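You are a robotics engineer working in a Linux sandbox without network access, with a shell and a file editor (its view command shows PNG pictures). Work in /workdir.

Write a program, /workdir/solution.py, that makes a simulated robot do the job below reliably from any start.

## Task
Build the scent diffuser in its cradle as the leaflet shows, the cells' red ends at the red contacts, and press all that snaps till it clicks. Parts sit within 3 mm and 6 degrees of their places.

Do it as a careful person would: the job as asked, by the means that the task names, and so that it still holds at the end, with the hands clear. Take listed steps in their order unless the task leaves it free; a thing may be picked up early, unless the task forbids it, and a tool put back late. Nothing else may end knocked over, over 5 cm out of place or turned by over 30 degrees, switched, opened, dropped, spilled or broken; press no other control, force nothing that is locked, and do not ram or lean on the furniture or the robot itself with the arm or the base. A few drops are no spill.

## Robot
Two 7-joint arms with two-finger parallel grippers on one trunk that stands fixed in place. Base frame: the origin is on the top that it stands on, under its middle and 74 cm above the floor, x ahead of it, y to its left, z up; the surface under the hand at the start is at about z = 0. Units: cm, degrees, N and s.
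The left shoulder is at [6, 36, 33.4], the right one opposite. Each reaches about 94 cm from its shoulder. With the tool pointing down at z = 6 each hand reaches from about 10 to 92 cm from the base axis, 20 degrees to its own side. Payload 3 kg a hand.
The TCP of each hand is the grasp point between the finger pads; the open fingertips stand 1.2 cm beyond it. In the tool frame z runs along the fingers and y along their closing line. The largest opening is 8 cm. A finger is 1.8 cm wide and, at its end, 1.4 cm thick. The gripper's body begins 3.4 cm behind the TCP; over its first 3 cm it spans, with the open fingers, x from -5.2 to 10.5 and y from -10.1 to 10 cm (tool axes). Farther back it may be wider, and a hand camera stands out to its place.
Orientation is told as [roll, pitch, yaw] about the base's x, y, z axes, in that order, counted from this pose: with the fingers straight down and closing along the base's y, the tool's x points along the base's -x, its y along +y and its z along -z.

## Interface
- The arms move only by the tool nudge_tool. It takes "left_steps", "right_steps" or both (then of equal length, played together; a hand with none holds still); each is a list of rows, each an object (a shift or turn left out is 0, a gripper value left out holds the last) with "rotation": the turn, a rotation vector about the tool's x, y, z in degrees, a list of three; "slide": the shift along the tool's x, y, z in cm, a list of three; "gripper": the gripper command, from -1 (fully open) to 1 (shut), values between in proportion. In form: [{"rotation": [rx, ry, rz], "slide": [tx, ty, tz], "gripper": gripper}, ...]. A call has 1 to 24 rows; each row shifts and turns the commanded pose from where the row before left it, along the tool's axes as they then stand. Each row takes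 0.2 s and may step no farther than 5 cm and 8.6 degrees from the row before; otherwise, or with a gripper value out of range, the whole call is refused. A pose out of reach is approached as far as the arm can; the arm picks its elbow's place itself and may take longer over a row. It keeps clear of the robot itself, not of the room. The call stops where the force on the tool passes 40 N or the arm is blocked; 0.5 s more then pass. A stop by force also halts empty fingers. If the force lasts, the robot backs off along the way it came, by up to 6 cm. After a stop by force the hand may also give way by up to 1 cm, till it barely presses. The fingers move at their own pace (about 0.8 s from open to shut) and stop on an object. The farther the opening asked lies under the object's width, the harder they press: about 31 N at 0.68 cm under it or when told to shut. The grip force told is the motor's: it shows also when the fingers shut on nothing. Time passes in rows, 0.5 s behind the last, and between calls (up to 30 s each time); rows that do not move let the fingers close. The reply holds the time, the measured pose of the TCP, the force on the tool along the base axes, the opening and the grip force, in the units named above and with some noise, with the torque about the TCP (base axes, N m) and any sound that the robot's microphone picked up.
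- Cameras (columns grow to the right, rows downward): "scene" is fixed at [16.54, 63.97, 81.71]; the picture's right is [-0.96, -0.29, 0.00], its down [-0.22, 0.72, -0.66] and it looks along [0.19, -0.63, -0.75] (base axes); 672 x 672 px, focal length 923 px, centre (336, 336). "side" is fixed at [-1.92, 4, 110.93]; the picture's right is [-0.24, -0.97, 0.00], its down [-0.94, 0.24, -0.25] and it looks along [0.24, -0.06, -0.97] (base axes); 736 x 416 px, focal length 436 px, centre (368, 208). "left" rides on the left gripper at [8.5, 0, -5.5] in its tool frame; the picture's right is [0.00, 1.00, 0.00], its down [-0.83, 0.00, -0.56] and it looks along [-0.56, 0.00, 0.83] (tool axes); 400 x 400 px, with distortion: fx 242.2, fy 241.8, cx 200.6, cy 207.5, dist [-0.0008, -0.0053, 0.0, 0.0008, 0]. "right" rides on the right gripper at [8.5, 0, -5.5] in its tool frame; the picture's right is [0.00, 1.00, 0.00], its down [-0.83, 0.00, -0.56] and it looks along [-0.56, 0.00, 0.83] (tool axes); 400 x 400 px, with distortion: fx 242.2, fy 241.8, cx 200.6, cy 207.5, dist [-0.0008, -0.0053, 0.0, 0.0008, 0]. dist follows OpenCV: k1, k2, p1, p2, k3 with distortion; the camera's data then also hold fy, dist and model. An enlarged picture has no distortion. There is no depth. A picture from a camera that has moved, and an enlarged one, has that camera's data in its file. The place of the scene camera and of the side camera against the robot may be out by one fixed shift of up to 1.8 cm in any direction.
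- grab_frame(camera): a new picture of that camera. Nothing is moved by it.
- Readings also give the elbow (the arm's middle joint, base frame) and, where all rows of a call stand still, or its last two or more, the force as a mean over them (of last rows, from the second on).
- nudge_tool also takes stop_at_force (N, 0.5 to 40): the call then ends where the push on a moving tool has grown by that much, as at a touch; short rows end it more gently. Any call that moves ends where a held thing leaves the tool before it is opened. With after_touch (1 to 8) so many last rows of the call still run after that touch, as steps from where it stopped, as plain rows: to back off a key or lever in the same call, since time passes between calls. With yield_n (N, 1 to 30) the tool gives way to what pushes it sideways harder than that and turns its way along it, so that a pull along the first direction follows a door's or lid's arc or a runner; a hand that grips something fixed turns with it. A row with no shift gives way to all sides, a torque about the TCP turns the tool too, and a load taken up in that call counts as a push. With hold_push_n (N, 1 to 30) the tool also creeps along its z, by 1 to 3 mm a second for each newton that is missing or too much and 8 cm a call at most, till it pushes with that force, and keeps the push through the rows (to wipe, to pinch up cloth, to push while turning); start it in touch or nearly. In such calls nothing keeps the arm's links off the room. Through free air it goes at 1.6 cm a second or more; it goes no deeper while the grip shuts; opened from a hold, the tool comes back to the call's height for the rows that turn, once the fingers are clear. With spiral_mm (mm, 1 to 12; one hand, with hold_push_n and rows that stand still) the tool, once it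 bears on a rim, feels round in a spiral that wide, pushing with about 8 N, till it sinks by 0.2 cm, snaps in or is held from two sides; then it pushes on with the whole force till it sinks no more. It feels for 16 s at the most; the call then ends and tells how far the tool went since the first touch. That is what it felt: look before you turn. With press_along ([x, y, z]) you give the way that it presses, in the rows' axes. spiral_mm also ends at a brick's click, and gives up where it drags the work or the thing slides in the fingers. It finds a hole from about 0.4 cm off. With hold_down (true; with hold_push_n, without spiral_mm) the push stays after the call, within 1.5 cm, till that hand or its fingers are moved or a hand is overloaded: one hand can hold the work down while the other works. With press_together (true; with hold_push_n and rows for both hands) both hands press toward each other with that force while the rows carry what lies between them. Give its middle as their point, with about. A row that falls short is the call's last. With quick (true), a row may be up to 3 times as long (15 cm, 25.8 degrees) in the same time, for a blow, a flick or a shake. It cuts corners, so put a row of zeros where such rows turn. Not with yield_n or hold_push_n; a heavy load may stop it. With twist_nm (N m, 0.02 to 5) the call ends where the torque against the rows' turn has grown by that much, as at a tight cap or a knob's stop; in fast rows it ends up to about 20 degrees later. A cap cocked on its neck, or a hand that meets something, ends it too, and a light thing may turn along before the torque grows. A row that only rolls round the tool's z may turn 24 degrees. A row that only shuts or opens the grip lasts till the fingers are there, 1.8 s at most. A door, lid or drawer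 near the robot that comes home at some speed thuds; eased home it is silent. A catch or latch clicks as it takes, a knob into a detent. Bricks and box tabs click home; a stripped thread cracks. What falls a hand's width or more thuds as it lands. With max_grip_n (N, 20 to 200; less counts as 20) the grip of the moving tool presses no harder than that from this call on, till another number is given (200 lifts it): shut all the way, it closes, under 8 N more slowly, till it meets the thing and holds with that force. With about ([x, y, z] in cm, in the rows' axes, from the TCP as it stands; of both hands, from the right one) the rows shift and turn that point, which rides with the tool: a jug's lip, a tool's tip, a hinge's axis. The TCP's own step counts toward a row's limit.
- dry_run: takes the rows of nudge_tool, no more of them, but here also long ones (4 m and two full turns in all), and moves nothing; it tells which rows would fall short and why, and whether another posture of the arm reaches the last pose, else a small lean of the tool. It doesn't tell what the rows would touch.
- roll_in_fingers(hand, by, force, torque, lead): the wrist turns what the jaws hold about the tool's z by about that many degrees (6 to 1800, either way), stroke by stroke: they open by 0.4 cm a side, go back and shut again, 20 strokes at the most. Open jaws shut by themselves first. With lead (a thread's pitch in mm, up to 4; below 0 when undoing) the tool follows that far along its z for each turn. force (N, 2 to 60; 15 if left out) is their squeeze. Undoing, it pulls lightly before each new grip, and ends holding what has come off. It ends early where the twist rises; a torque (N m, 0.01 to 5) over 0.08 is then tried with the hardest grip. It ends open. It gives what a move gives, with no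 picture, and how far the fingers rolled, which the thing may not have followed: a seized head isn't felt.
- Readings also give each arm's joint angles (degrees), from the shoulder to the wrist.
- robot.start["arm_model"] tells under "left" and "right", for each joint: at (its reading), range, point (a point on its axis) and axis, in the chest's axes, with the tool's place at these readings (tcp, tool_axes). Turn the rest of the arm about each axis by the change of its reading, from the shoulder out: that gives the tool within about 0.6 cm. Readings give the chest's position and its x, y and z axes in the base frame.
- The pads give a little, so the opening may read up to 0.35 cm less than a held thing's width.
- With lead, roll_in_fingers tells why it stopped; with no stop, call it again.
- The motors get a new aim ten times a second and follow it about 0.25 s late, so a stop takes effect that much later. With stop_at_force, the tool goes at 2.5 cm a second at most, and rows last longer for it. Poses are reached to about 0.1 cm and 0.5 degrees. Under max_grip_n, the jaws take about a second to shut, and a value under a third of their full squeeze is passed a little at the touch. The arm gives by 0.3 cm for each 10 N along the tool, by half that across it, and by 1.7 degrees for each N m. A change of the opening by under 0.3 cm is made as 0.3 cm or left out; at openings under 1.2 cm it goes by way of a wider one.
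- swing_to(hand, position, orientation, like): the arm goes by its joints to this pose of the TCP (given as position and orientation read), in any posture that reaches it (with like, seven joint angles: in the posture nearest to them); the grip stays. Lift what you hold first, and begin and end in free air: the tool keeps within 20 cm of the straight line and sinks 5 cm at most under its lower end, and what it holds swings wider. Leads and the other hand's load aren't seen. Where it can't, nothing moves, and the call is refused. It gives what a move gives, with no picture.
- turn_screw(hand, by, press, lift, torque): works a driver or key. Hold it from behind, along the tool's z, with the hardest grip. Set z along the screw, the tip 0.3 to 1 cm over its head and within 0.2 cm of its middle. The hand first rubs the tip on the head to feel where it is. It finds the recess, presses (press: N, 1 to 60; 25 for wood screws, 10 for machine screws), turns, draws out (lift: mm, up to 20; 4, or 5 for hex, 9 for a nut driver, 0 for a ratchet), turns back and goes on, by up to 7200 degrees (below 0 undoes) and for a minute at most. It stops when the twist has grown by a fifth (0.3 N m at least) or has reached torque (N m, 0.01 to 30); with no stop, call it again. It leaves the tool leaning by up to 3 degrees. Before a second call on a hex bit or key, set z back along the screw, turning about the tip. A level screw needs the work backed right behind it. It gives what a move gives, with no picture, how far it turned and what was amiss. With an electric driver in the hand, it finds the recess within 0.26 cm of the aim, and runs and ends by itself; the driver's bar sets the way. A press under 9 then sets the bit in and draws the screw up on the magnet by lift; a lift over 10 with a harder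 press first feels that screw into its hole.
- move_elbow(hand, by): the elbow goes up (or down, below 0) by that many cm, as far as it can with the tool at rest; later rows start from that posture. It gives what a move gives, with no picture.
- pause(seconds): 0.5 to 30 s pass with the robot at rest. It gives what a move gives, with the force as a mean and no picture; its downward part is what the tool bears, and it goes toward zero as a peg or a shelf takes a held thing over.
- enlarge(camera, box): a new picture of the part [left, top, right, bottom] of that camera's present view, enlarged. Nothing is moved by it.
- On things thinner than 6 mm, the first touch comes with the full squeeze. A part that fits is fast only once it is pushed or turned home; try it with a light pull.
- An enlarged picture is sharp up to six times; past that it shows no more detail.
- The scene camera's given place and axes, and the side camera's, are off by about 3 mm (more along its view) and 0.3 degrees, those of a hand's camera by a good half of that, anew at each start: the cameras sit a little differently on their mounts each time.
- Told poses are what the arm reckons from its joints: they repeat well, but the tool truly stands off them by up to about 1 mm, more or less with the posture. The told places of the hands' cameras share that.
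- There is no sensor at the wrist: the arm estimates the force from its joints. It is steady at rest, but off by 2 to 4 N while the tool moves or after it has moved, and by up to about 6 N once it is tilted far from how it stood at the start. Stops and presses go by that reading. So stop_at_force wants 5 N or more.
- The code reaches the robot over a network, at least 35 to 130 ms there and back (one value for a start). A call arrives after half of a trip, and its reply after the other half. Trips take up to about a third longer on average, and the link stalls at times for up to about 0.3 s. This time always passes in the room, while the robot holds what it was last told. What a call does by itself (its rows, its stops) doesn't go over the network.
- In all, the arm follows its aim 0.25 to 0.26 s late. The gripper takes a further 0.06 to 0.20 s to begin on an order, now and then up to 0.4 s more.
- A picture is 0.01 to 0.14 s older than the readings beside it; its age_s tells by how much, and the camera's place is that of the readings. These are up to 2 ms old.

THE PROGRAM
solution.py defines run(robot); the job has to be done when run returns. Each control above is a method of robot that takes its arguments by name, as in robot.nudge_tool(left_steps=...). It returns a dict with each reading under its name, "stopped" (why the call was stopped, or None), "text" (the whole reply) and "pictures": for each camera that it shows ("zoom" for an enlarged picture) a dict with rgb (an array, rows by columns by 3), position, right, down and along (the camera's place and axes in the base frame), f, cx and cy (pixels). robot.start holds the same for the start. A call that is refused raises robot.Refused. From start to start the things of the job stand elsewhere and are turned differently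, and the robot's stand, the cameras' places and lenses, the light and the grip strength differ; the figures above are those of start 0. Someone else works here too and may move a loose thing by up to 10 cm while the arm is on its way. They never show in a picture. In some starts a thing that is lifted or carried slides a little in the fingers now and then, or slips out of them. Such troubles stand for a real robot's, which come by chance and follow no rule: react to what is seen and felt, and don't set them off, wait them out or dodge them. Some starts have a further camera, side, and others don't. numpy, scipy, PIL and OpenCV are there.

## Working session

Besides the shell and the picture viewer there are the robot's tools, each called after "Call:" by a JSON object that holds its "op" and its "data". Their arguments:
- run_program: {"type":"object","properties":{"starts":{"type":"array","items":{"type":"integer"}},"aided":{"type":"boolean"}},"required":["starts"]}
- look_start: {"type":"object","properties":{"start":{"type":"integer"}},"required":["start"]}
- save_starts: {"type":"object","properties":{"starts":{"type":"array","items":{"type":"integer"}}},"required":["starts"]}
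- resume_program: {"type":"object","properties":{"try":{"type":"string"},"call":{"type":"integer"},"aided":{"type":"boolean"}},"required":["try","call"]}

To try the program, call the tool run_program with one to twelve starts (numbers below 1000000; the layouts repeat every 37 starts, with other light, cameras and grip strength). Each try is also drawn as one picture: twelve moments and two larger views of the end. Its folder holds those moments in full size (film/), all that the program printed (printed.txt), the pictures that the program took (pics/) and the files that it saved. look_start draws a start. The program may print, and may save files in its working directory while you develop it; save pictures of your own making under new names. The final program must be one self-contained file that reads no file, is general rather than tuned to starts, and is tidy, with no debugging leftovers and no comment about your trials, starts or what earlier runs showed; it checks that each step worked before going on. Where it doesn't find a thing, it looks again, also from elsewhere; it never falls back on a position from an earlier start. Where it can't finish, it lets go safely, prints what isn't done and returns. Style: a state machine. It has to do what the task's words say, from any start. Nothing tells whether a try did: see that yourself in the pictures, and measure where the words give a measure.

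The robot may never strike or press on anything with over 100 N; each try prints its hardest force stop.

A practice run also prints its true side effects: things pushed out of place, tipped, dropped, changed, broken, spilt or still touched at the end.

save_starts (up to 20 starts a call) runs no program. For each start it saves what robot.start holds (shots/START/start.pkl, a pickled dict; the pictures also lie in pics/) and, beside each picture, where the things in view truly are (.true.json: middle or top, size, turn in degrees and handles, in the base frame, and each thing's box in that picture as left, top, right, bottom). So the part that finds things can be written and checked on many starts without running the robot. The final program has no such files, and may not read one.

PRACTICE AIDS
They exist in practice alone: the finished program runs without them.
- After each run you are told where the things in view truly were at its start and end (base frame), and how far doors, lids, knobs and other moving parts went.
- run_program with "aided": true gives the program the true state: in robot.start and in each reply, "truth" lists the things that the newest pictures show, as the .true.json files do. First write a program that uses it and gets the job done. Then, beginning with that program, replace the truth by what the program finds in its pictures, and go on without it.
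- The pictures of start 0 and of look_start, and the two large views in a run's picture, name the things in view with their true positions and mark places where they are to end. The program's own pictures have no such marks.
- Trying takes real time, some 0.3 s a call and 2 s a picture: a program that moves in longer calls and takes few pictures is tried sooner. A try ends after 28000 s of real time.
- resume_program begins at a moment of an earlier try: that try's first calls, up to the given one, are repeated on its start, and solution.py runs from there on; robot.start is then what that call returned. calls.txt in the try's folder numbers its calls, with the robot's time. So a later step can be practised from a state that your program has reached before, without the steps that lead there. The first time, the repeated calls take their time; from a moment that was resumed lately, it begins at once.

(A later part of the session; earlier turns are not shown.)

View /workdir/tmp/m.png

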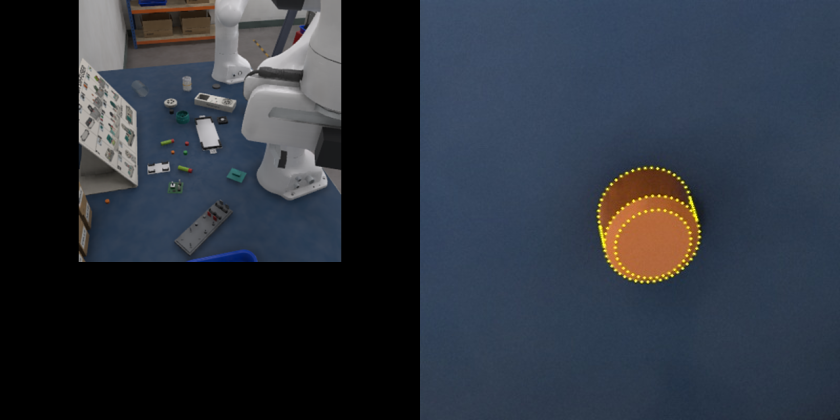

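```bash
cd /workdir && wc -l src/*.py && cat build.sh && ls dev && cp -r src tmp/src_ctx12
```

```text
   243 src/a_geometry.py
   160 src/b_shapes.py
   171 src/c_fitting.py
   230 src/d_hand.py
   151 src/e_kit.py
   257 src/f_finding.py
   156 src/g_bench.py
   248 src/h_planning.py
   540 src/i_machine.py
  2156 total
#!/bin/bash
# build.sh final | build.sh [state.pkl [patch.py]]
cd /workdir
if [ "$1" = final ]; then cat src/*.py > solution.py; else
(cat src/*.py; echo "RESUME='${1:+/workdir/$1}'"; cat dev/hooks.py $2) > solution.py; fi
python -m py_compile solution.py && wc -l solution.py
__pycache__
cal1.py
cal2.py
core.py
dig.py
dig2.py
dl.py
exp.py
hooks.py
ld.py
p_drop.py
p_pad.py
p_probe.py
p_probe2.py
p_sing.py
p_t2.py
p_topple.py
p_trace.py
p_trial.py
pfit.py
pfit2.py
q.py
rect.py
refine.py
snaps.py
stats.py
sub.py
sv.py
t_137.py
t_check.py
t_find.py
t_find2.py
t_ly.py
t_ly2.py
t_ly3.py
t_ly4.py
t_none.py
t_pad2.py
t_perch0.py
t_perch1.py
t_perch2.py
t_perch3.py
t_plan.py
t_probe.py
t_room.py
t_s2.py
t_share.py
t_sing.py
t_slv.py
t_two.py
t_up.py
t_up2.py
t_wrist.py
tr.py
```

```bash
cd /workdir && cat src/i_machine.py
```

```text
# ----------------------------------------------------------------------------
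# The job as a state machine
# ----------------------------------------------------------------------------

PARKING = (38, 65, 44)   # distance and outward bearing from the shoulder, height
SURVEYS = [              # rounds of views: distance from the shoulder, height, lean and outward bearings
    (38, 48, 16, (-50, -15, 20, 55)),
    (46, 38, 4, (-65, -35, -5, 25, 55)),
]
PATIENCE = 60            # for one step; a plan uses up 1 of it and a mishap 4
GOOD_FIT = 0.33          # the share of a shape's edges that has to show
SURE_RATING = 0.12       # of a thing in a survey
LOWEST_WRIST = 14.0      # below this the forearm comes near the table
FREE_AIR = 32.0          # above all that stands on the table
WRIGGLES = [np.array([x, y, z, *tilt, 0]) for x, y in itertools.product((-2.5, 0, 2.5), repeat=2) for z in (0.4, 2.5)
            for tilt in [(0, 0), (6, 0), (-6, 0), (0, 6), (0, -6)]]
LONG_PARTS = (CHASSIS, COVER)


class Mishap(Exception):
    """Something did not go as expected."""


class NoWay(Mishap):
    """The arm can't work at this tool pose; nothing has changed on the table."""

    def __init__(self, pose, reason="no way to the place"):
        super().__init__(reason)
        self.pose = pose


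def expect(fact, otherwise):
    if not fact:
        raise Mishap(otherwise)


class Builder:
    """Each state is a method that does its part, checks it and returns the next state."""

    def __init__(self, robot):
        self.hands = [Hand(robot, side) for side in ("left", "right")]
        self.hand = None          # the hand at work
        self.bench = Bench()
        self.todo = list(LEAFLET)
        self.silent = []          # parts that sit in their seats, but were not heard to click
        self.step = LEAFLET[0]    # the next of the leaflet, or the trial of the sleeve
        self.patience = PATIENCE
        self.presses = 0
        self.pickup = None
        self.held = None          # the pose of the part in the tool frame
        self.destination = None
        self.seat = None          # where the last look showed the seat
        self.lost = None          # the part as it last left the fingers

    def planner(self):
        return Planner(self.bench, self.hands, self.step)

    def forget_shunned(self):
        for hand in self.hands:
            hand.shunned.clear()

    # Moving about

    @staticmethod
    def parking(hand):
        distance, bearing, height = PARKING
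        return hand.pose_at(distance, bearing * hand.outward, height)

    def put_to_work(self, hand):
        if self.hand not in (None, hand):
            self.park()
        self.hand = hand

    def park(self):
        """Takes the hand at work out of the way, with its arm in an easy posture."""
        hand, place = self.hand, self.parking(self.hand)
        while not self.take_a_way([place]) and hand.pose[2, 3] < FREE_AIR:
            self.work_up_to(hand.pose[2, 3] + 5)
        hand.unwind(place)

    def boxes(self):
        boxes = hand_boxes(self.hand.opening)
        if self.held is None:
            return boxes
        load = carry(self.held, self.step.kind.shape.skin)
        return np.array([*boxes, (load.min(0), load.max(0))])

    def clear_above(self, pose, margin):
        """The lowest pose, from this one up, that has the margin round the hand; else the one with most room."""
        near, poses = self.bench.surroundings([pose[:3, 3]]), [raised(pose, height) for height in range(12)]
        return max(poses, key=lambda pose: min(near.gap(self.boxes(), pose), margin))

    def take_a_way(self, goals, then=()):
        """Goes to the first of the goals that has a clear way, and from which the arm could go on through then."""
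        hand, floor = self.hand, 8.5 if self.held is None else CARRYING_HEIGHT
        hand.move_elbow(30)
        for goal in goals:
            for legs in itertools.islice(ways(self.bench, hand, goal, self.boxes(), floor), 0, 30, 5):
                if hand.can_follow([hand.pose, *sum(legs, []), *then]):
                    for leg in legs:
                        expect(hand.follow(leg, 4.0 if self.held is None else 3.0), "the hand was stopped on its way")
                    if (apart(hand.pose, goal) < (1.0, 4.0)).all():
                        return True
                    break
        return False

    def travel(self, goals, work):
        """Goes to one of the goals, to work from there at the pose; a barred way may be open from the parking place."""
        for last_try in (False, True):
            parked = apart(self.hand.pose, self.parking(self.hand))[0] < 3
            if self.take_a_way(goals, work):
                return
            if apart(self.hand.pose, self.parking(self.hand))[0] > 3:
                self.park()
            if parked or last_try:
                raise NoWay(work[-1])

    def work_up_to(self, height):
        """Gains height by short steps toward free air, each clear and one that a cramped arm can make."""
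        hand, boxes = self.hand, self.boxes()
        for attempt in range(16):
            if hand.pose[2, 3] > height - 0.5:
                return
            start, near = hand.pose, self.bench.surroundings([hand.pose[:3, 3]])
            free = hand.pose_at(48, hand.round_shoulder(start)[1], 45)[:3, 3]
            margin = min(0.5, near.gap(boxes, start)) - 0.05
            steps = sorted((shifted(start, step) for step in WRIGGLES),
                           key=lambda pose: np.linalg.norm(pose[:3, 3] - free) + 10 * hand.strain(pose))
            clear = (pose for pose in steps if near.gap(boxes, pose) > margin and hand.can_follow([pose]))
            hand.follow([next(clear, start)], 1.0, stop_at_force=10)
            if apart(hand.pose, start)[0] < 0.5:
                hand.move_elbow(8 * (-1) ** attempt)
        raise Mishap("the arm is stuck")

    def lift(self, by, pace=1.5):
        height = self.hand.pose[2, 3] + by
        self.hand.reach(raised(self.hand.pose, by), pace, within=0.3)
        self.work_up_to(height)

    def let_go(self, opening):
        self.hand.open_to(opening)
        if self.held is not None:
            self.lost, self.held = Thing(self.step.kind, self.hand.pose @ self.held), None
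        self.lift(4.0)
        self.hand.open_to(WIDE_OPEN)

    def way_in(self, height):
        """The pose this high over the grip: straight above it, or back along the fingers where that eases the arm."""
        tool, boxes = self.pickup.tool(), hand_boxes(self.pickup.opening())
        near, slant = self.bench.surroundings([tool[:3, 3]], self.pickup.thing), tool[:3, 2] / tool[2, 2]
        eases = self.hand.strain(raised(tool, 5)) > max(0.7, self.hand.strain(shifted(tool, 5 * slant)) + 0.04)
        margin = min(0.5, near.gap(boxes, tool)) - 0.05
        clear = eases and all(near.gap(boxes, shifted(tool, back * slant)) > margin for back in range(1, 7))
        return shifted(tool, height * (slant if clear else UP))

    def tool_over_seat(self, height):
        return raised(self.seat @ inverse(self.held), height)

    def above_seat(self):
        """How far the held part still has to go."""
        return (self.hand.pose @ self.held)[2, 3] - self.seat[2, 3]

    # Looking

    def held_shapes(self):
        """The shapes that the held part may have."""
        if self.step.kind is FILTER:
            return [squashed_filter_shape(self.hand.opening, bulge) for bulge in (1.0, 1.04, 1.08, 1.12, 1.16)]
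        return [self.step.kind.shape]

    def blockers(self, tool):
        """What hides things from the camera of the hand at work, at this tool pose."""
        load = [] if self.held is None else [(self.held_shapes()[-1], tool @ self.held)]
        return [(hand_shape(self.hand.opening), tool), *load]

    def holding(self):
        if self.held is None or self.hand.dropped:
            return False
        return self.hand.opening > (self.step.kind.squashed or self.pickup.grip.width) - 0.6

    def look_at_held(self):
        """Finds the part in the fingers, also where it has slid; tells whether it shows."""
        expect(self.holding(), "the part is gone from the fingers")
        hand, shapes, pose = self.hand, self.held_shapes(), self.hand.pose @ self.held
        pictures = hand.photograph(carry(pose, shapes[-1].skin), 1.0)
        spin = 1.5 if self.step.kind.period else 0.01
        firm = spread((0.1, 0.06, 0.04), (0.5, 0.7, spin), hand.pose[:3, :3])
        loose = spread((0.4, 0.06, 0.4), (0.7, 8, spin), hand.pose[:3, :3])
        fit = best_fit((best_fit(fit_shape(shape, raised(pose, -sag), cov, pictures, [hand.body()]) for shape in shapes)
                        for sag, cov in [(0, firm), (0, loose), (0.8, loose), (1.6, loose)]), lead=0.05)
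        if fit.support > GOOD_FIT:
            self.held = inverse(hand.pose) @ fit.pose
        return fit.support > GOOD_FIT

    def holds_well(self):
        return self.look_at_held() and (apart(self.held @ self.pickup.grip.pose, np.eye(4)) < (0.6, 10)).all()

    def look_at(self, thing):
        """Finds a loose thing exactly."""
        hand, bench = self.hand, self.bench
        blockers = self.blockers(hand.pose) + [other.body() for other in bench.placed() + bench.loose if other is not thing]
        props = props_under(thing, bench.fixtures)
        pictures = hand.photograph(np.vstack([other.points() for other in [thing, *props]]), 1.2)
        fitter = fit_propped if props else fit_resting
        fit = best_fit((fitter(thing.kind, thing.pose, doubt, pictures, blockers) for doubt in (0.25, 0.7)), lead=0.05)
        for prop in props:
            prop.pose = fit_resting(prop.kind, prop.pose, 0.2, pictures, [*blockers, (thing.kind.shape, fit.pose)]).pose
        if fit.support < GOOD_FIT:
            bench.missed.append(Thing(thing.kind, thing.pose))
            hand.shunned.append(raised(self.pickup.tool(), 1))
            raise Mishap(f"the {thing.kind.name} is not where it was")
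        thing.pose = min(fit.pose @ thing.kind.twins, key=lambda pose: angle_between(pose[:3, 0], thing.pose[:3, 0]))

    def look_at_work(self, doubt):
        """Finds the work round the seat, and from it the seat."""
        hand, bench, assembly = self.hand, self.bench, self.bench.assembly()
        size = np.abs(self.step.kind.shape.skin).max() + 3.5
        points = assembly.skin[np.linalg.norm(assembly.skin - self.step.seat, axis=1) < size]
        pictures = hand.photograph(carry(bench.work, points), 0.2 + 2 * doubt, 3 if size > 10 else 2)
        cov = spread((doubt, doubt, 0.06), (0.12, 0.12, 3 * doubt))
        fit = fit_shape(assembly, bench.work, cov, pictures, self.blockers(hand.pose))
        if fit.support < GOOD_FIT:
            raise NoWay(self.tool_over_seat(0), "the work doesn't show")
        bench.work = flat(*fit.pose[:2, 3], CRADLE_FLOOR, heading(fit.pose[:3, 0]))
        self.seat = frame(carry(fit.pose, self.step.seat), bench.work[:3, :3]) @ self.destination.pose

    def look_at_seat(self):
        """The pose of the part that was let go over its seat."""
        hand, kind = self.hand, self.step.kind
        pictures = hand.photograph(carry(self.seat, kind.shape.skin), 0.9)
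        blockers = [hand.body(), (self.bench.assembly(), self.bench.work)]
        fit = best_fit((fit_shape(kind.shape, *guess, pictures, blockers) for guess in seat_guesses(self.seat, kind)), lead=0.08)
        expect(fit.support > GOOD_FIT, "the part is not on its seat")
        return fit.pose

    def looks_beside(self, over):
        """A long part hides its seat: poses to the side of it, those first that show the work well and lie near."""
        def cost(tool):
            view = Picture(self.hand.lens, tool @ self.hand.mount, None)
            points = visible_edges(self.bench.assembly(), self.bench.work, view.eye, self.blockers(tool))[0]
            shown = view.shows(view.project(points)[0], 10).sum()
            return 100 / (1 + shown) + apart(tool, over)[0] / 15 + self.hand.strain(tool)

        return sorted((self.clear_above(over @ flat(0, side * by, -1), 1.0) for side in SIDES for by in (7.5, 10, 13)), key=cost)

    # The states: finding and fetching a part

    def prepare(self):
        for hand in self.hands:
            calibrated = hand.calibrate()
            hand.rise(38 - hand.pose[2, 3], 4.0)
            place = hand.round_shoulder(hand.pose)
            place[[0, 2]] = PARKING[0], PARKING[2]
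            hand.follow([hand.pose_at(*place)])
            if not calibrated:
                hand.calibrate()
        self.hands[1].swing_high(self.parking(self.hands[1]))
        return self.survey

    def survey(self):
        """Looks over the whole table, again from elsewhere where a part doesn't show."""
        bench, pictures = self.bench, []
        if self.hand:
            self.park()
        self.hand = None
        kinds = [step.kind for step in self.todo] + ([CRADLE, RACK] if bench.work is None else [])
        known = [] if bench.work is None else bench.placed() + bench.fixtures
        for distance, height, lean, bearings in SURVEYS:
            for hand in self.hands:
                for bearing in bearings:
                    hand.swing_high(hand.pose_at(distance, bearing * hand.outward, height, 0, 0, lean, 0))
                    pictures += hand.quarters()
                hand.swing_high(self.parking(hand))
            finder = Finder(pictures, Grid(flat(-10, -105), (95, 195), 0.25), bench.first_room)
            found = finder.find(kinds, known, bench.loose, bench.missed)
            if sum(thing.rating > SURE_RATING for thing in found) == len(kinds):
                break
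        bench.note(found, Room(finder, known + found, self.hands))
        expect(bench.work is not None, "the cradle doesn't show")
        sure = [thing.kind for thing in found if thing.rating > SURE_RATING]
        return self.look_for if self.lost and sure.count(self.lost.kind) < kinds.count(self.lost.kind) else self.plan

    def plan(self):
        if not self.todo:
            return self.finish
        bench, kind = self.bench, self.todo[0].kind
        self.patience -= 1
        expect(self.patience >= 0, "this step has taken too many tries")
        self.step = TRIAL if kind is SLEEVE and bench.sleeve_needs_trial() else self.todo[0]
        expect(bench.all_of(self.step.kind), f"the {self.step.kind.name} doesn't show")
        pickup = self.planner().best_pickup(self.hand)
        if pickup is None:
            self.forget_shunned()
            raise Mishap("no way to take the part")
        self.pickup = pickup
        return self.approach

    def approach(self):
        """Hovers over the part and finds it exactly."""
        self.put_to_work(self.pickup.hand)
        thing, planned = self.pickup.thing, self.pickup.tool()
        hover = self.way_in(thing.points()[:, 2].max() + FINGERTIP + 3 - planned[2, 3])
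        self.travel([self.clear_above(hover, 0.8)], [planned])
        if self.hand.wrist_height(planned) < LOWEST_WRIST:
            self.park()
            raise NoWay(planned)
        if not thing.perched:
            self.look_at(thing)
        return self.grasp if (apart(planned, self.pickup.tool()) < (0.7, 8.0)).all() else self.plan

    def grasp(self):
        hand, pickup, kind = self.hand, self.pickup, self.step.kind
        thing, tool = pickup.thing, pickup.tool()
        above = self.way_in(thing.points()[:, 2].max() + 2.0 - lowest_corners(hand_boxes(0), tool).min())
        hand.open_to(pickup.opening())
        there = hand.reach(above, within=0.05)
        if there:
            hand.follow([tool], 0.4, stop_at_force=8)
            there = apart(hand.pose, tool)[0] < 0.3 and hand.reach(tool, 1.0)
        if not there:
            self.let_go(pickup.opening())
            raise NoWay(tool, "the fingers didn't get round the part")
        hand.open_to(0, max_grip_n=kind.grip_force)
        hand.rest(1.0 if kind.squashed else 0.5)
        hand.clicked = hand.dropped = False
        self.held = inverse(hand.pose) @ raised(tool, -pickup.nudge.lift) @ inverse(pickup.grip.pose)
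        self.bench.loose = [other for other in self.bench.loose if other is not thing]
        if not (self.holding() and hand.opening < pickup.grip.width + 0.4):
            self.let_go(max(hand.opening, pickup.grip.width) + FINGER_PLAY)
            raise Mishap("the fingers didn't get the part")
        self.seat, self.presses = None, 0
        self.lift(2.0 + thing.perched * self.step.depth, 1.0)
        return self.carry

    def spare_place(self):
        staging = self.planner().staging(self.hand, self.pickup.grip, self.hand.pose[:3, 3])
        return cheapest([staging], Destination(0, self.pickup.origin()))

    def carry(self):
        """Takes the part over its seat; where this grip won't do for that, to a place on the table."""
        hand, step = self.hand, self.step
        self.destination = Destination()
        if self.holds_well():
            self.destination = self.planner().destination(hand, self.pickup.grip, hand.pose[:3, 3])
        if not np.isfinite(self.destination.cost):
            self.destination = self.spare_place()
        if not self.destination.seat:
            return self.set_down
        self.seat = self.bench.seat(step) @ self.destination.pose
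        over = self.tool_over_seat(step.depth + 2.0)
        self.travel(self.looks_beside(over) if step.kind in LONG_PARTS else [over], [over, self.tool_over_seat(step.let_go)])
        return self.try_on if step is TRIAL else self.align

    def set_down(self):
        """Stands the part on the table, to take it anew."""
        hand, place, self.seat = self.hand, self.destination.pose, None
        self.travel([raised(place @ inverse(self.held), 2.5)], [place @ inverse(self.held)])
        seen = self.look_at_held()
        if seen:
            expect(hand.reach(raised(place @ inverse(self.held), 0.5), within=0.05), "the hand didn't get to the place")
        hand.follow([raised(place @ inverse(self.held), -0.15)], 0.15, stop_at_force=6)
        self.bench.loose.append(Thing(self.step.kind, place))
        self.let_go(self.pickup.grip.width + 2)
        return self.plan if seen else self.survey

    # The states: putting it in

    def resting_height(self, aside):
        """How high over its seat the held cap stays under a light push, this far to the side of it."""
        hand = self.hand
        over, down = (self.tool_over_seat(height) @ flat(y=aside) for height in (self.step.depth + 0.3, -0.3))
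        expect(hand.reach(over), "the hand didn't get over the sleeve")
        hand.follow([down], 0.05, stop_at_force=5)
        hand.push(4)
        height = self.above_seat()
        hand.rise(self.step.depth + 0.3 - height, 0.5)
        return height

    def try_on(self):
        """Feels whether the cap meets a catch in the sleeve's upper end; the rim serves as the gauge."""
        bench, sleeve = self.bench, self.bench.all_of(SLEEVE)[0]
        expect(self.holds_well(), "the part has slid in the fingers")
        self.look_at(sleeve)
        self.seat = frame(carry(sleeve.pose, TRIAL.seat), self.seat[:3, :3])
        rim = max(self.resting_height(side * 0.6) for side in SIDES)
        height = min(self.resting_height(0) for _ in range(2)) - rim + PLUG_LENGTH
        expect(abs(height) < 0.3, "the cap doesn't go into the sleeve")
        bench.note_trial(height)
        self.hand.rise(2.0)
        return self.put_back

    def put_back(self):
        self.destination = self.spare_place() if self.pickup.thing.perched else Destination(0, self.pickup.origin())
        return self.set_down()

    def align(self):
        hand, step = self.hand, self.step
        expect(self.holds_well(), "the part has slid in the fingers")
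        self.look_at_work(0.25 if step.kind is CHASSIS else 0.12)
        if step.kind in LONG_PARTS:
            expect(hand.follow([self.tool_over_seat(self.above_seat())], 2.0), "the hand was stopped over the work")
        expect(hand.reach(self.tool_over_seat(step.depth + 0.4)), "the hand didn't get over the seat")
        expect(self.holds_well(), "the part has slid in the fingers")
        if step.kind not in LONG_PARTS:
            self.look_at_work(0.05)
        expect(hand.reach(self.tool_over_seat(step.depth + 0.25)), "the hand didn't get over the seat")
        return self.insert

    def insert(self):
        """Lowers the part into its seat, feels for the way where it catches, and pushes it home."""
        hand, step = self.hand, self.step
        if step.kind is FILTER or step.let_go:
            hand.follow([self.tool_over_seat(step.let_go)], 0.15, stop_at_force=8)
        else:
            hand.follow([self.tool_over_seat(-0.15)], 0.15, stop_at_force=8)
            expect(hand.clicked or self.holding(), "the part is gone from the fingers")
            for force, options in [(8, {}), (12, {"spiral_mm": 2}), (18 if step.snaps else 12, {})]:
                if not hand.clicked and self.above_seat() > step.proud:
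                    hand.push(force, **options)
            expect(hand.clicked or self.above_seat() < step.proud, "the part doesn't go in")
            for force in step.pushes:
                if not hand.clicked:
                    hand.push(force)
        self.let_go(self.pickup.grip.width + FINGER_PLAY)
        return self.press if step.snaps and not hand.clicked else self.check

    def press(self):
        """Presses the part with the fingertips, harder and harder, till it clicks."""
        hand, step = self.hand, self.step
        top = step.kind.height if step.kind is not COVER else COVER_TOP
        axes = (self.seat @ self.pickup.grip.pose)[:3, :3]
        tip = np.array([0.78 * np.clip(-10 * axes[2, 0], -1, 1), 0, FINGERTIP])
        touch = frame(self.seat[:3, 3] + (top + step.let_go / 2) * UP, axes) @ frame(-tip)
        self.presses += 1
        hand.open_to(step.straddle)
        expect(hand.reach(raised(touch, 2.0)), "the hand didn't get over the part")
        hand.follow([touch], 0.3, stop_at_force=8)
        for force in (10, 18, 24, 30) if step.snaps else (10,):
            if not hand.clicked:
                hand.push(force)
        self.let_go(step.straddle)
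        return self.check

    def look_for(self):
        """A part that has left the fingers and isn't on the table may lie on the work: looks there from three sides."""
        hand, bench, lost, pictures = self.pickup.hand, self.bench, self.lost, []
        self.put_to_work(hand)
        self.lost, others = None, bench.placed() + bench.fixtures + [thing for thing in bench.loose if thing.kind is not lost.kind]
        poses = list(perches(lost, others)) + ([] if self.seat is None else [pose for pose, _ in seat_guesses(self.seat, lost.kind)])
        if not poses:
            return self.plan
        middle = frame(np.median(poses, axis=0)[:3, 3] + 9 * UP)
        for roll in (0, -70, 70):
            view = self.clear_above(hand.pose_at(*hand.round_shoulder(middle)[:3], hand.roll_middle + roll), 1.5)
            with suppress(NoWay):
                self.travel([view], [view])
                pictures += hand.quarters()
        expect(pictures, "no way to look at the work")
        fit = fit_perched(lost.kind, poses, pictures, [thing.body() for thing in others])
        if fit.support < GOOD_FIT:
            return self.plan
        self.lost = Thing(lost.kind, fit.pose, perched=True)
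        if self.presses < 2 and self.step is not TRIAL and self.seat is not None and self.lost.is_near(self.seat):
            over = raised(self.seat @ self.pickup.grip.pose, self.step.depth + 4)
            self.travel([over], [over])
            return self.check
        bench.loose.append(self.lost)
        return self.plan

    def check(self):
        """A click tells that the part is home. Without one it is looked at, and pressed again or put in anew."""
        hand, step, bench = self.hand, self.step, self.bench
        if not hand.clicked:
            pose = self.look_at_seat()
            seated = pose[2, 3] - self.seat[2, 3] < 0.35 and angle_between(pose[:3, 2], UP) < 6
            if (step.snaps or not seated) and self.presses < 2:
                return self.press
            expect(seated, "the part doesn't sit right")
            self.silent += [step.kind.name] * step.snaps
        bench.built.append(Thing(step.kind, flat(*step.seat) @ self.destination.pose))
        self.todo.pop(0)
        self.patience, self.lost = PATIENCE, None
        self.forget_shunned()
        return self.plan

    # The states: mishaps and the end

    def after(self, mishap):
        """The state that deals with the mishap."""
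        self.patience -= 1 if isinstance(mishap, NoWay) else 4
        if self.patience < 0:
            return self.give_up
        if isinstance(mishap, NoWay):
            self.hand.shunned.append(mishap.pose)
            return self.plan if self.held is None else self.carry
        return self.survey if self.hand is None else self.recover

    def recover(self):
        hand = self.hand
        hand.rest()
        if self.holding():
            hand.follow([self.clear_above(hand.pose, 1.5)], 1.0)
            if self.step is not TRIAL:
                return self.carry
            self.put_back()
        else:
            self.let_go(hand.opening if self.held is None else max(hand.opening, self.pickup.grip.width) + FINGER_PLAY)
        return self.survey

    def give_up(self):
        """Puts down what the hand holds: on a free place, else straight below."""
        with suppress(Exception):
            if self.holding():
                self.destination = self.spare_place()
                self.set_down()
        with suppress(Exception):
            if self.held is not None:
                self.hand.follow([raised(self.hand.pose, -(self.hand.pose @ self.held)[2, 3])], 0.3, stop_at_force=6)
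                self.let_go(self.pickup.grip.width + FINGER_PLAY)
        return self.finish

    def finish(self):
        with suppress(Exception):
            if self.hand:
                self.park()
        if self.silent:
            print("Pressed hard, but not heard to click: " + ", ".join(self.silent))
        print("Not done: " + ", ".join(step.kind.name for step in self.todo) if self.todo else "The diffuser is built.")


def run(robot):
    builder = Builder(robot)
    state = builder.prepare
    while state:
        try:
            state = state()
        except Exception as mishap:
            print(f"{builder.step.kind.name}, {state.__name__}: {mishap}")
            state = builder.after(mishap)
```

```bash
cd /workdir && cat src/f_finding.py src/g_bench.py
```

```text
# ----------------------------------------------------------------------------
# Finding things by colour and outline
# ----------------------------------------------------------------------------

ANY = (-9, 9)
COLOURS = {  # ranges of log brightness, blueness and greenness, counted from the table's
    "table": ((-9, 0.6), (-0.27, 0.45), (-0.13, 0.13)),
    "neutral": (ANY, (-0.9, -0.27), (-0.15, 0.15)),
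    "dark": ((-9, 0.3), (-0.9, -0.27), (-0.15, 0.15)),
    "grey": ((-0.3, 0.8), (-0.9, -0.3), (-0.15, 0.15)),
    "hazy": ((-0.2, 0.6), (-0.45, -0.11), (-0.15, 0.15)),
    "pale": ((0.25, 9), (-1.0, -0.3), (-0.15, 0.15)),
    "white": ((0.55, 9), (-1.0, -0.3), (-0.15, 0.15)),
    "not white": ((-9, 0.4), ANY, ANY),
    "orange": (ANY, (-9, -1.0), (-0.22, 0.22)),
    "red": (ANY, (-9, -0.85), (-9, -0.22)),
    "lime": (ANY, (-9, -0.75), (0.28, 9)),
    "green": (ANY, (-0.75, -0.05), (0.2, 9)),
    "teal": (ANY, (-0.05, 0.7), (0.17, 9)),
}
BITS = {name: 1 << k for k, name in enumerate(["seen", *COLOURS])}


def colour_bits(picture):
    """For each pixel the colours that it may be; none where the hand is in the way."""
    red, green, blue = np.log(picture.soft + 6).transpose(2, 0, 1)
    tone = np.dstack([(red + green + blue) / 3, blue - red, green - (red + blue) / 2])
    bluish = (np.abs(tone[..., 1] - 0.74) < 0.41) & (np.abs(tone[..., 2]) < 0.15)
    tone -= np.median(tone[bluish], axis=0) if bluish.mean() > 0.02 else (np.median(tone[..., 0]) - 0.8, 0.55, 0.02)
    bits = np.full(bluish.shape, BITS["seen"], np.uint16)
    for name, ranges in COLOURS.items():
        low, high = np.transpose(ranges)
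        bits[cv2.inRange(tone, low.astype(float), high.astype(float)) > 0] |= BITS[name]
    coarse = np.dstack(np.meshgrid(*(np.linspace(0, size - 1, 80) for size in picture.size)))
    hand = hidden_by([picture.hand], picture.on_plane(coarse, 0).reshape(-1, 3), picture.eye, 0.15)
    bits[cv2.resize(hand.reshape(80, 80).astype(np.float32), tuple(picture.size)) > 0] = 0
    return bits


class Grid:
    """Square cells over the table; the pose is that of the first cell."""

    def __init__(self, pose, extent, cell):
        self.pose, self.cell = pose, cell
        self.size = tuple(int(length / cell) + 1 for length in extent)

    def lay(self, image, picture, z):
        """The picture's image as it falls on the cells at this height."""
        lens = np.array([[picture.f, 0, picture.centre[0]], [0, picture.f, picture.centre[1]], [0, 0, 1]])
        cells = np.c_[self.pose[:3, :2] * self.cell, self.pose[:3, 3] + z * UP - picture.eye]
        return cv2.warpPerspective(image, lens @ picture.pose[:3, :3].T @ cells, self.size,
                                   flags=cv2.INTER_NEAREST | cv2.WARP_INVERSE_MAP)

    def places(self, rows, columns, z=0.0):
        return carry(self.pose, np.stack(np.broadcast_arrays(columns * self.cell, rows * self.cell, z), -1))

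    def all_places(self):
        return self.places(*np.indices(self.size[::-1]))

    def cells_under(self, places):
        """The rows and columns of the nearest cells."""
        columns, rows = np.round(carry(inverse(self.pose), places)[:, :2] / self.cell).astype(int).clip(0, np.subtract(self.size, 1)).T
        return rows, columns

    def values_at(self, values, places):
        """What the cells hold under these places; 0 outside the grid."""
        cells = carry(inverse(self.pose), places)[..., 1::-1] / self.cell
        return ndimage.map_coordinates(values, np.moveaxis(cells, -1, 0), float, order=1)


def disc(radius):
    return cv2.getStructuringElement(cv2.MORPH_ELLIPSE, (2 * int(round(radius)) + 1,) * 2)


def outline(points):
    return cv2.convexHull(np.round(np.asarray(points)[:, :2] * 16).astype(np.int32))


class Finder:
    """Looks for things in a set of pictures; less so where the room is known to hold something else."""

    def __init__(self, pictures, grid, room=None):
        self.pictures, self.grid, self.shares = pictures, grid, {}
        self.weights = 0.4 + 0.6 * room.grid.values_at(room.bare, grid.all_places()) if room else 1
        self.bits = [colour_bits(picture) for picture in pictures]

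    def share(self, colour, z):
        """For each cell the share of its views that show the colour, and whether it is seen at all."""
        key = colour, round(z * 4) / 4
        if key not in self.shares:
            hits, seen = np.zeros((2, *self.grid.size[::-1]), np.float32)
            for picture, bits in zip(self.pictures, self.bits):
                laid = self.grid.lay(bits, picture, key[1])
                hits += (laid & BITS[colour]) > 0
                seen += laid > 0
            self.shares[key] = hits / np.maximum(seen, 1), np.minimum(seen, 1)
        return self.shares[key]

    @staticmethod
    def mean_under(mask, layer):
        values, seen = (cv2.filter2D(image, -1, mask / np.float32(mask.sum()), borderType=cv2.BORDER_CONSTANT)
                        for image in layer)
        return np.clip(values / np.maximum(seen, 0.6), 0, 1)

    def likeness(self, kind, pose):
        """For each cell how well the colours there suit the kind, lying as in the pose."""
        cell, points = self.grid.cell, carry(pose, kind.shape.skin)
        half = int(np.abs(points[:, :2]).max() / cell) + 6
        foot = cv2.fillConvexPoly(np.zeros((2 * half + 1,) * 2, np.uint8), outline(points / cell + half), 1, shift=4)
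        inside, ring = cv2.erode(foot, disc(1)), cv2.dilate(foot, disc(4)) - cv2.dilate(foot, disc(1))
        own, (table, seen) = self.share(kind.colour, points[:, 2].mean()), self.share("table", 0)
        if kind is SLEEVE and not lies(pose):   # only its upper rim shows well
            inside, own = foot - cv2.erode(foot, disc(2)), self.share(kind.colour, kind.height)
        score = self.mean_under(inside, own) * (1 - 0.7 * self.mean_under(ring, own))
        score *= 0.2 + 0.8 * self.mean_under(ring, (np.minimum(2.5 * table, 1), seen)) ** 2
        for colour, group in itertools.groupby(kind.marks, lambda mark: mark[0]):
            patches = np.zeros_like(foot)
            for _, middle, radius in group:
                x, y, z = carry(pose, middle)
                cv2.circle(patches, (round(x / cell) + half, round(y / cell) + half), round(radius / cell), 1, -1)
            score *= 0.25 + 0.75 * self.mean_under(patches, self.share(colour, z))
        return score

    def guesses(self, kind, count):
        """The likeliest poses of the kind, with their scores."""
        found = []
        for rest in kind.rests:
            period = 180 if lies(rest) else kind.period
            size = np.abs(carry(rest, kind.shape.skin)[:, :2]).max()
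            yaws = np.arange(0, period, np.clip(35 / size, 4, 15)) if period > 72 else [0]
            best, turns = np.zeros((2, *self.grid.size[::-1]), np.float32)
            for yaw in yaws:
                score = self.likeness(kind, flat(yaw=yaw) @ rest)
                turns[score > best] = yaw
                best = np.maximum(best, score)
            best *= self.weights * (0.7 if kind is BUNDLE and lies(rest) else 1)
            for _ in range(count):
                row, column = np.unravel_index(best.argmax(), best.shape)
                place = self.grid.places(row, column)
                found.append((float(best[row, column]), flat(*place, turns[row, column]) @ rest))
                cv2.circle(best, (int(column), int(row)), int(max(0.7 * size, 1.2) / self.grid.cell), 0, -1)
        return sorted(found, key=lambda guess: -guess[0])

    def nearest_pictures(self, points):
        showing = [picture for picture in self.pictures if picture.shows(picture.project(points)[0]).mean() > 0.15]
        return sorted(showing, key=lambda picture: np.linalg.norm(picture.eye - points.mean(0)))[:5]

    def examine(self, kind, score, pose, propped=False):
        pictures = self.nearest_pictures(carry(pose, kind.shape.skin))
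        fit = fit_propped(kind, raised(pose, 0.4), 0.3, pictures) if propped else fit_resting(kind, pose, 0.3, pictures)
        return Thing(kind, fit.pose if propped else levelled(kind, fit.pose), score * fit.support)

    def find(self, kinds, known=(), earlier=(), missed=()):
        """One thing for each entry of the list, as far as they show; no two in one place.

        The places of earlier things are looked at too; a place counts less where a close look has missed the thing.
        """
        candidates = []
        for kind in dict.fromkeys(kinds):
            guesses = self.guesses(kind, kinds.count(kind) + 5)
            least = max(0.04, 0.3 * guesses[kinds.count(kind) - 1][0])
            guesses += [(0.4, thing.pose) for thing in earlier if thing.kind is kind]
            candidates += [self.examine(kind, score, pose) for score, pose in guesses if score > least]
        candidates = [thing for thing in candidates if thing.rating > 0.03]
        for thing, miss in itertools.product(candidates, missed):
            if thing.kind is miss.kind and lies(thing.pose) == lies(miss.pose) and overlap(thing, miss) > 0.3:
                thing.rating *= 0.4
        wanted, found = list(kinds), []
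        for thing in sorted(candidates, key=lambda thing: -thing.rating):
            rivals = [other for other in [*known, *found] if {thing.kind, other.kind} != {CELL, RACK}]
            if thing.kind in wanted and all(overlap(thing, other) < 0.3 for other in rivals):
                wanted.remove(thing.kind)
                found.append(thing)
        return [self.examine(thing.kind, 1, thing.pose, True) if props_under(thing, [*known, *found]) else thing
                for thing in found]


def levelled(kind, pose):
    """The nearest pose in which the thing lies flat on the table."""
    rest = max((*kind.rests, END_OVER_END), key=lambda rest: rest[2, :3] @ pose[2, :3])
    return flat(*(pose @ inverse(rest))[:2, 3], 0, heading((pose @ inverse(rest))[:3, 0])) @ rest


def fit_resting(kind, pose, doubt, pictures, blockers=()):
    pose = levelled(kind, pose)
    shape, spin, variants = kind.shape, 15 * doubt, [np.eye(4)]
    if kind is BUNDLE and lies(pose):
        shape = toppled_bundle_shape()
        variants = [end @ flat(z=along) for end in (np.eye(4), END_OVER_END) for along in (0, -0.8, 0.8, -1.6, 1.6)]
    elif kind.period == 72:
        spin, variants = 7, [flat(yaw=by) for by in (0, 18, 36, -18)]
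    elif kind.period == 0 and not lies(pose):
        spin = 0.01
    cov = spread((doubt, doubt, 0.06), (0.15, 0.15, spin))
    return best_fit(fit_shape(shape, pose @ variant, cov, pictures, blockers) for variant in variants)


def fit_propped(kind, pose, doubt, pictures, blockers=()):
    """Fits a thing that is round about its x and lies on something."""
    return fit_shape(kind.shape, pose, spread([doubt] * 3, (0.01, 20 * doubt, 15 * doubt), pose[:3, :3]), pictures, blockers)


def seat_guesses(seat, kind):
    """Poses, with their spreads, of a part in its seat, proud of it, or with one side on its rim."""
    guesses = [((0, 0, 0), 0.08, 1.5), ((0, 0, 0.4), 0.1, 5)]
    guesses += [((*polar(0.4, side), 0.4, *polar(11, side - 90)), 0.2, 4) for side in range(0, 360, 60)]
    return [(shifted(seat, step), spread((doubt, doubt, 0.2), (tilt, tilt, 1.5 if kind.period else 0.01)))
            for step, doubt, tilt in guesses]


def height_map(things, grid):
    points, heights = np.vstack([thing.points() for thing in things]), np.zeros(grid.size[::-1])
    np.maximum.at(heights, grid.cells_under(points), points[:, 2])
    return ndimage.grey_closing(heights, 5)


def perches(lost, things):
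    """Poses in which a part that left the fingers like this may have come to rest on the things."""
    kind, grid = lost.kind, Grid(flat(*(lost.pose[:2, 3] - 20)), (40, 40), 0.2)
    heights = height_map(things, grid)
    yaws = heading(lost.pose[:3, 0]) + np.array((0, -15, 15, -30, 30) if kind.period else (0,))
    for x, y, yaw in itertools.product(*(lost.pose[:2, 3:] + np.arange(-7, 7.1, 0.5)), yaws):
        foot = carry(flat(x, y, 0, yaw), kind.shape.skin)[:, :2]
        under = np.c_[foot, heights[grid.cells_under(np.c_[foot, 0 * foot[:, 0]])]]
        if under[:, 2].max() > 0.1:
            faces = ConvexHull(np.vstack([under, under * (1, 1, 0) - UP])).equations
            faces = faces[faces[:, 2] > 0.7]
            levels = -(faces[:, :2] @ (x, y) + faces[:, 3]) / faces[:, 2]
            for normal, level in zip(faces[levels.argsort()[:1], :3], np.sort(levels)):
                yield frame((x, y, level), Rotation.align_vectors(normal, UP)[0].as_matrix()) @ flat(yaw=yaw)


def fit_perched(kind, poses, pictures, blockers):
    """The best fit near any of the poses, by its edges and by how much of it shows the kind's colour."""
    masks = [((colour_bits(picture) & BITS[kind.colour]) > 0).astype(np.float32) for picture in pictures]
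    skin = kind.shape.skin[::len(kind.shape.skin) // 60 + 1]

    def coloured(poses):
        pixels = [picture.project([carry(pose, skin) for pose in poses])[0] for picture in pictures]
        shown = [picture.shows(at) for picture, at in zip(pictures, pixels)]
        hits = [picture.sample(at, mask) for picture, at, mask in zip(pictures, pixels, masks)]
        return np.multiply(hits, shown).sum((0, 2)) / (1 + np.sum(shown, (0, 2)))

    cov = spread((0.25, 0.25, 0.3), (6, 6, 7 if kind.period else 0.01))
    fits = [fit_shape(kind.shape, poses[k], cov, pictures, blockers) for k in np.argsort(-coloured(poses))[:60]]
    return fits[np.argmax((0.3 + coloured([fit.pose for fit in fits])) * [fit.support for fit in fits])]


def overlap(a, b):
    """The share of the smaller footprint that lies in the other."""
    hulls = [cv2.convexHull(thing.points()[:, :2].astype(np.float32)) for thing in (a, b)]
    return cv2.intersectConvexConvex(*hulls)[0] / min(map(cv2.contourArea, hulls))


def props_under(thing, others):
    return [other for other in others if thing.kind is CELL and other.kind is RACK and overlap(thing, other) > 0.01]

# ----------------------------------------------------------------------------
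# Where everything is, and how much room the hand has
# ----------------------------------------------------------------------------

LEAFLET_SLOPE = 2.14
ROOM_DOUBT = 0.5   # the room is known less exactly than the things, so it counts as this much nearer
TRUNK = Group((Shape().post(5.2, (0, 7)).box((-8, 7), both(2.8), (7, 10.7)), np.eye(4)),
              (Shape().lathe([(2, 0), (5, 36)]), frame((0, 0, 10), turn((0, -12, 0))))).skin[::2]
PEDESTAL = Shape().lathe([(8.3, 0), (8.3, 13), (6.6, 17), (6.6, 30)]).skin[::4]   # as far as the robot keeps off an arm's foot


def run_sums(values, inside):
    """Along each row, the sum of the values since the row last was not inside."""
    total = np.cumsum(values, axis=1)
    return total - np.maximum.accumulate(np.where(inside, 0, total), axis=1)


class Room:
    """The table, and as points whatever stands on or behind it besides the known things."""

    def __init__(self, finder, things, hands):
        self.finder = finder
        self.masks = [self.open_table(picture, bits, things) for picture, bits in zip(finder.pictures, finder.bits)]
        self.grid = self.table_grid()
        self.bare = self.seen_through(self.grid, 0)
        cells = self.grid.all_places()
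        under_robot = np.any([np.linalg.norm(cells[..., :2] - hand.shoulder[:2], axis=2) < 24 for hand in hands], axis=0)
        under_robot |= np.linalg.norm(cells[..., :2], axis=2) < 15
        heights = self.heights(ndimage.binary_opening(~self.bare & ~under_robot, np.ones((2, 2))))
        heights[:, -1] = 60
        lowest = ndimage.minimum_filter(heights, 3)
        layers = [cells[::2][((heights >= z) & (lowest <= z))[::2]] + z * UP for z in range(1, 61)]
        self.points = np.vstack([TRUNK, *(PEDESTAL + hand.shoulder * (1, 1, 0) for hand in hands), *layers])
        del self.finder, self.masks

    @staticmethod
    def open_table(picture, bits, things):
        mask = ((bits & BITS["table"]) > 0).astype(np.uint8)
        for thing in things:
            pixels, depth = picture.project(thing.points())
            if depth.min() > 5:
                cv2.fillConvexPoly(mask, outline(pixels), 1, shift=4)
                cv2.polylines(mask, [outline(pixels)], True, 1, int(1.4 * picture.f / depth.mean()) + 1, shift=4)
        return mask

    def seen_through(self, grid, z):
        return np.any([grid.lay(mask, picture, z) for picture, mask in zip(self.finder.pictures, self.masks)], axis=0)

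    def table_grid(self):
        """A grid over the table top whose rows run away from the robot."""
        wide = Grid(flat(-60, -160), (200, 320), 0.5)
        labels, _ = ndimage.label(ndimage.binary_opening(self.seen_through(wide, 0), iterations=3))
        table = wide.places(*np.nonzero(labels == np.bincount(labels[labels > 0]).argmax()))
        middle, size, angle = cv2.minAreaRect(table[:, :2].astype(np.float32))
        size = np.array(size[::-1] if round(angle / 90) % 2 else size) - 3
        return Grid(flat(*middle, 0, wrapped(angle, 90)) @ flat(*(-size / 2)), size, 0.5)

    def heights(self, solid):
        """A leaflet leans back from its foot, a carton rises straight; neither is where the table shows through."""
        behind = run_sums(solid, solid) * self.grid.cell
        brown = np.sum([self.grid.lay(bits & BITS["orange"], picture, 0) > 0
                        for picture, bits in zip(self.finder.pictures, self.finder.bits)], axis=0) > 0
        carton = run_sums(brown & (behind < 2), solid) > 1
        limit = ndimage.maximum_filter(np.where(carton, np.inf, LEAFLET_SLOPE * behind), (3, 1))
        heights = np.zeros(solid.shape)
        for z in range(29):
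            solid = solid & (limit > z) & ~self.seen_through(self.grid, z)
            heights += solid
        return heights


def gap_between(boxes, pose, points):
    """The least distance, up to 3 cm, of the points from the boxes that ride with the pose; below 0 inside one."""
    local = carry(inverse(pose), points)
    local = local[((local > boxes[:, 0].min(0) - 3) & (local < boxes[:, 1].max(0) + 3)).all(1)]
    outside = np.maximum(boxes[:, 0] - local[:, None], local[:, None] - boxes[:, 1])
    distance = np.linalg.norm(np.maximum(outside, 0), axis=2) + np.minimum(outside.max(2), 0)
    return float(distance.min(initial=3.0))


def lowest_corners(boxes, pose):
    return pose[2, 3] + (boxes * pose[2, :3]).min(1).sum(1)


class Bench:
    """The loose parts, the fixtures, and the work with what is built so far."""

    def __init__(self):
        self.room, self.work, self.loose, self.fixtures = None, None, [], []
        self.built = [Thing(CRADLE, flat(z=-CRADLE_FLOOR))]
        self.first_room = None
        self.missed = []          # things that a close look did not find at their places
        self.sleeve_trials = []   # for each end of the sleeve that was tried, how high the cap rested on it

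    def note(self, found, room):
        """Takes in what a survey has found."""
        self.first_room, self.room, self.sleeve_trials = self.first_room or room, room, []
        self.loose = [thing for thing in found if thing.kind not in (CRADLE, RACK)]
        self.fixtures = [thing for thing in found if thing.kind is RACK] or self.fixtures
        for thing in found:
            if thing.kind is CRADLE:
                self.work = flat(*thing.pose[:2, 3], CRADLE_FLOOR, wrapped(heading(thing.pose[:3, 0]) + 90, 180) - 90)

    def sleeve_needs_trial(self):
        trials = self.sleeve_trials
        settled = len(trials) > 1 or any(height > CATCH_HEIGHT / 2 for height in trials)
        return not settled and any(thing.upright() for thing in self.all_of(SLEEVE))

    def note_trial(self, height):
        """The sleeve stands on its head if the cap sank past where the catch would be, or deeper than at the other end."""
        if height < (self.sleeve_trials or [CATCH_HEIGHT / 2])[0]:
            sleeve = self.all_of(SLEEVE)[0]
            sleeve.pose = sleeve.pose @ END_OVER_END
        self.sleeve_trials.append(height)

    def all_of(self, kind):
        return [thing for thing in self.loose if thing.kind is kind]

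    def seat(self, step):
        return (self.all_of(SLEEVE)[0].pose if step is TRIAL else self.work) @ flat(*step.seat)

    def assembly(self):
        return Group(*(thing.body() for thing in self.built))

    def placed(self):
        return [Thing(thing.kind, self.work @ thing.pose) for thing in self.built]

    def surroundings(self, places, but=None, doubt=ROOM_DOUBT):
        """What is near these places, for telling gaps: the room's points and those of the things."""
        things = [thing.points() for thing in self.placed() + self.fixtures + self.loose if thing is not but]
        low, high = np.min(places, axis=0)[:2] - 28, np.max(places, axis=0)[:2] + 28
        return Surroundings(*(points[((points[:, :2] > low) & (points[:, :2] < high)).all(1)]
                              for points in (self.room.points, np.vstack(things))), doubt)


@dataclass
class Surroundings:
    room: np.ndarray
    things: np.ndarray
    doubt: float

    @cached_property
    def tall(self):
        return self.things[self.things[:, 2] > 4.5][::3]

    def hide(self, place, eye):
        """Whether one of the things stands in the line of sight."""
        away, ray = self.things - place, unit(eye - place)
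        return bool((np.linalg.norm(np.cross(away, ray), axis=1)[away @ ray > 0.5] < 0.5).any())

    def gap(self, boxes, pose):
        low = lowest_corners(boxes, pose).min() - 3
        room, things = (points[points[:, 2] > low] for points in (self.room, self.things))
        return min(gap_between(boxes, pose, room) - self.doubt, gap_between(boxes, pose, things),
                   gap_between(WRIST_SWEEP, pose, self.tall) - self.doubt)
```

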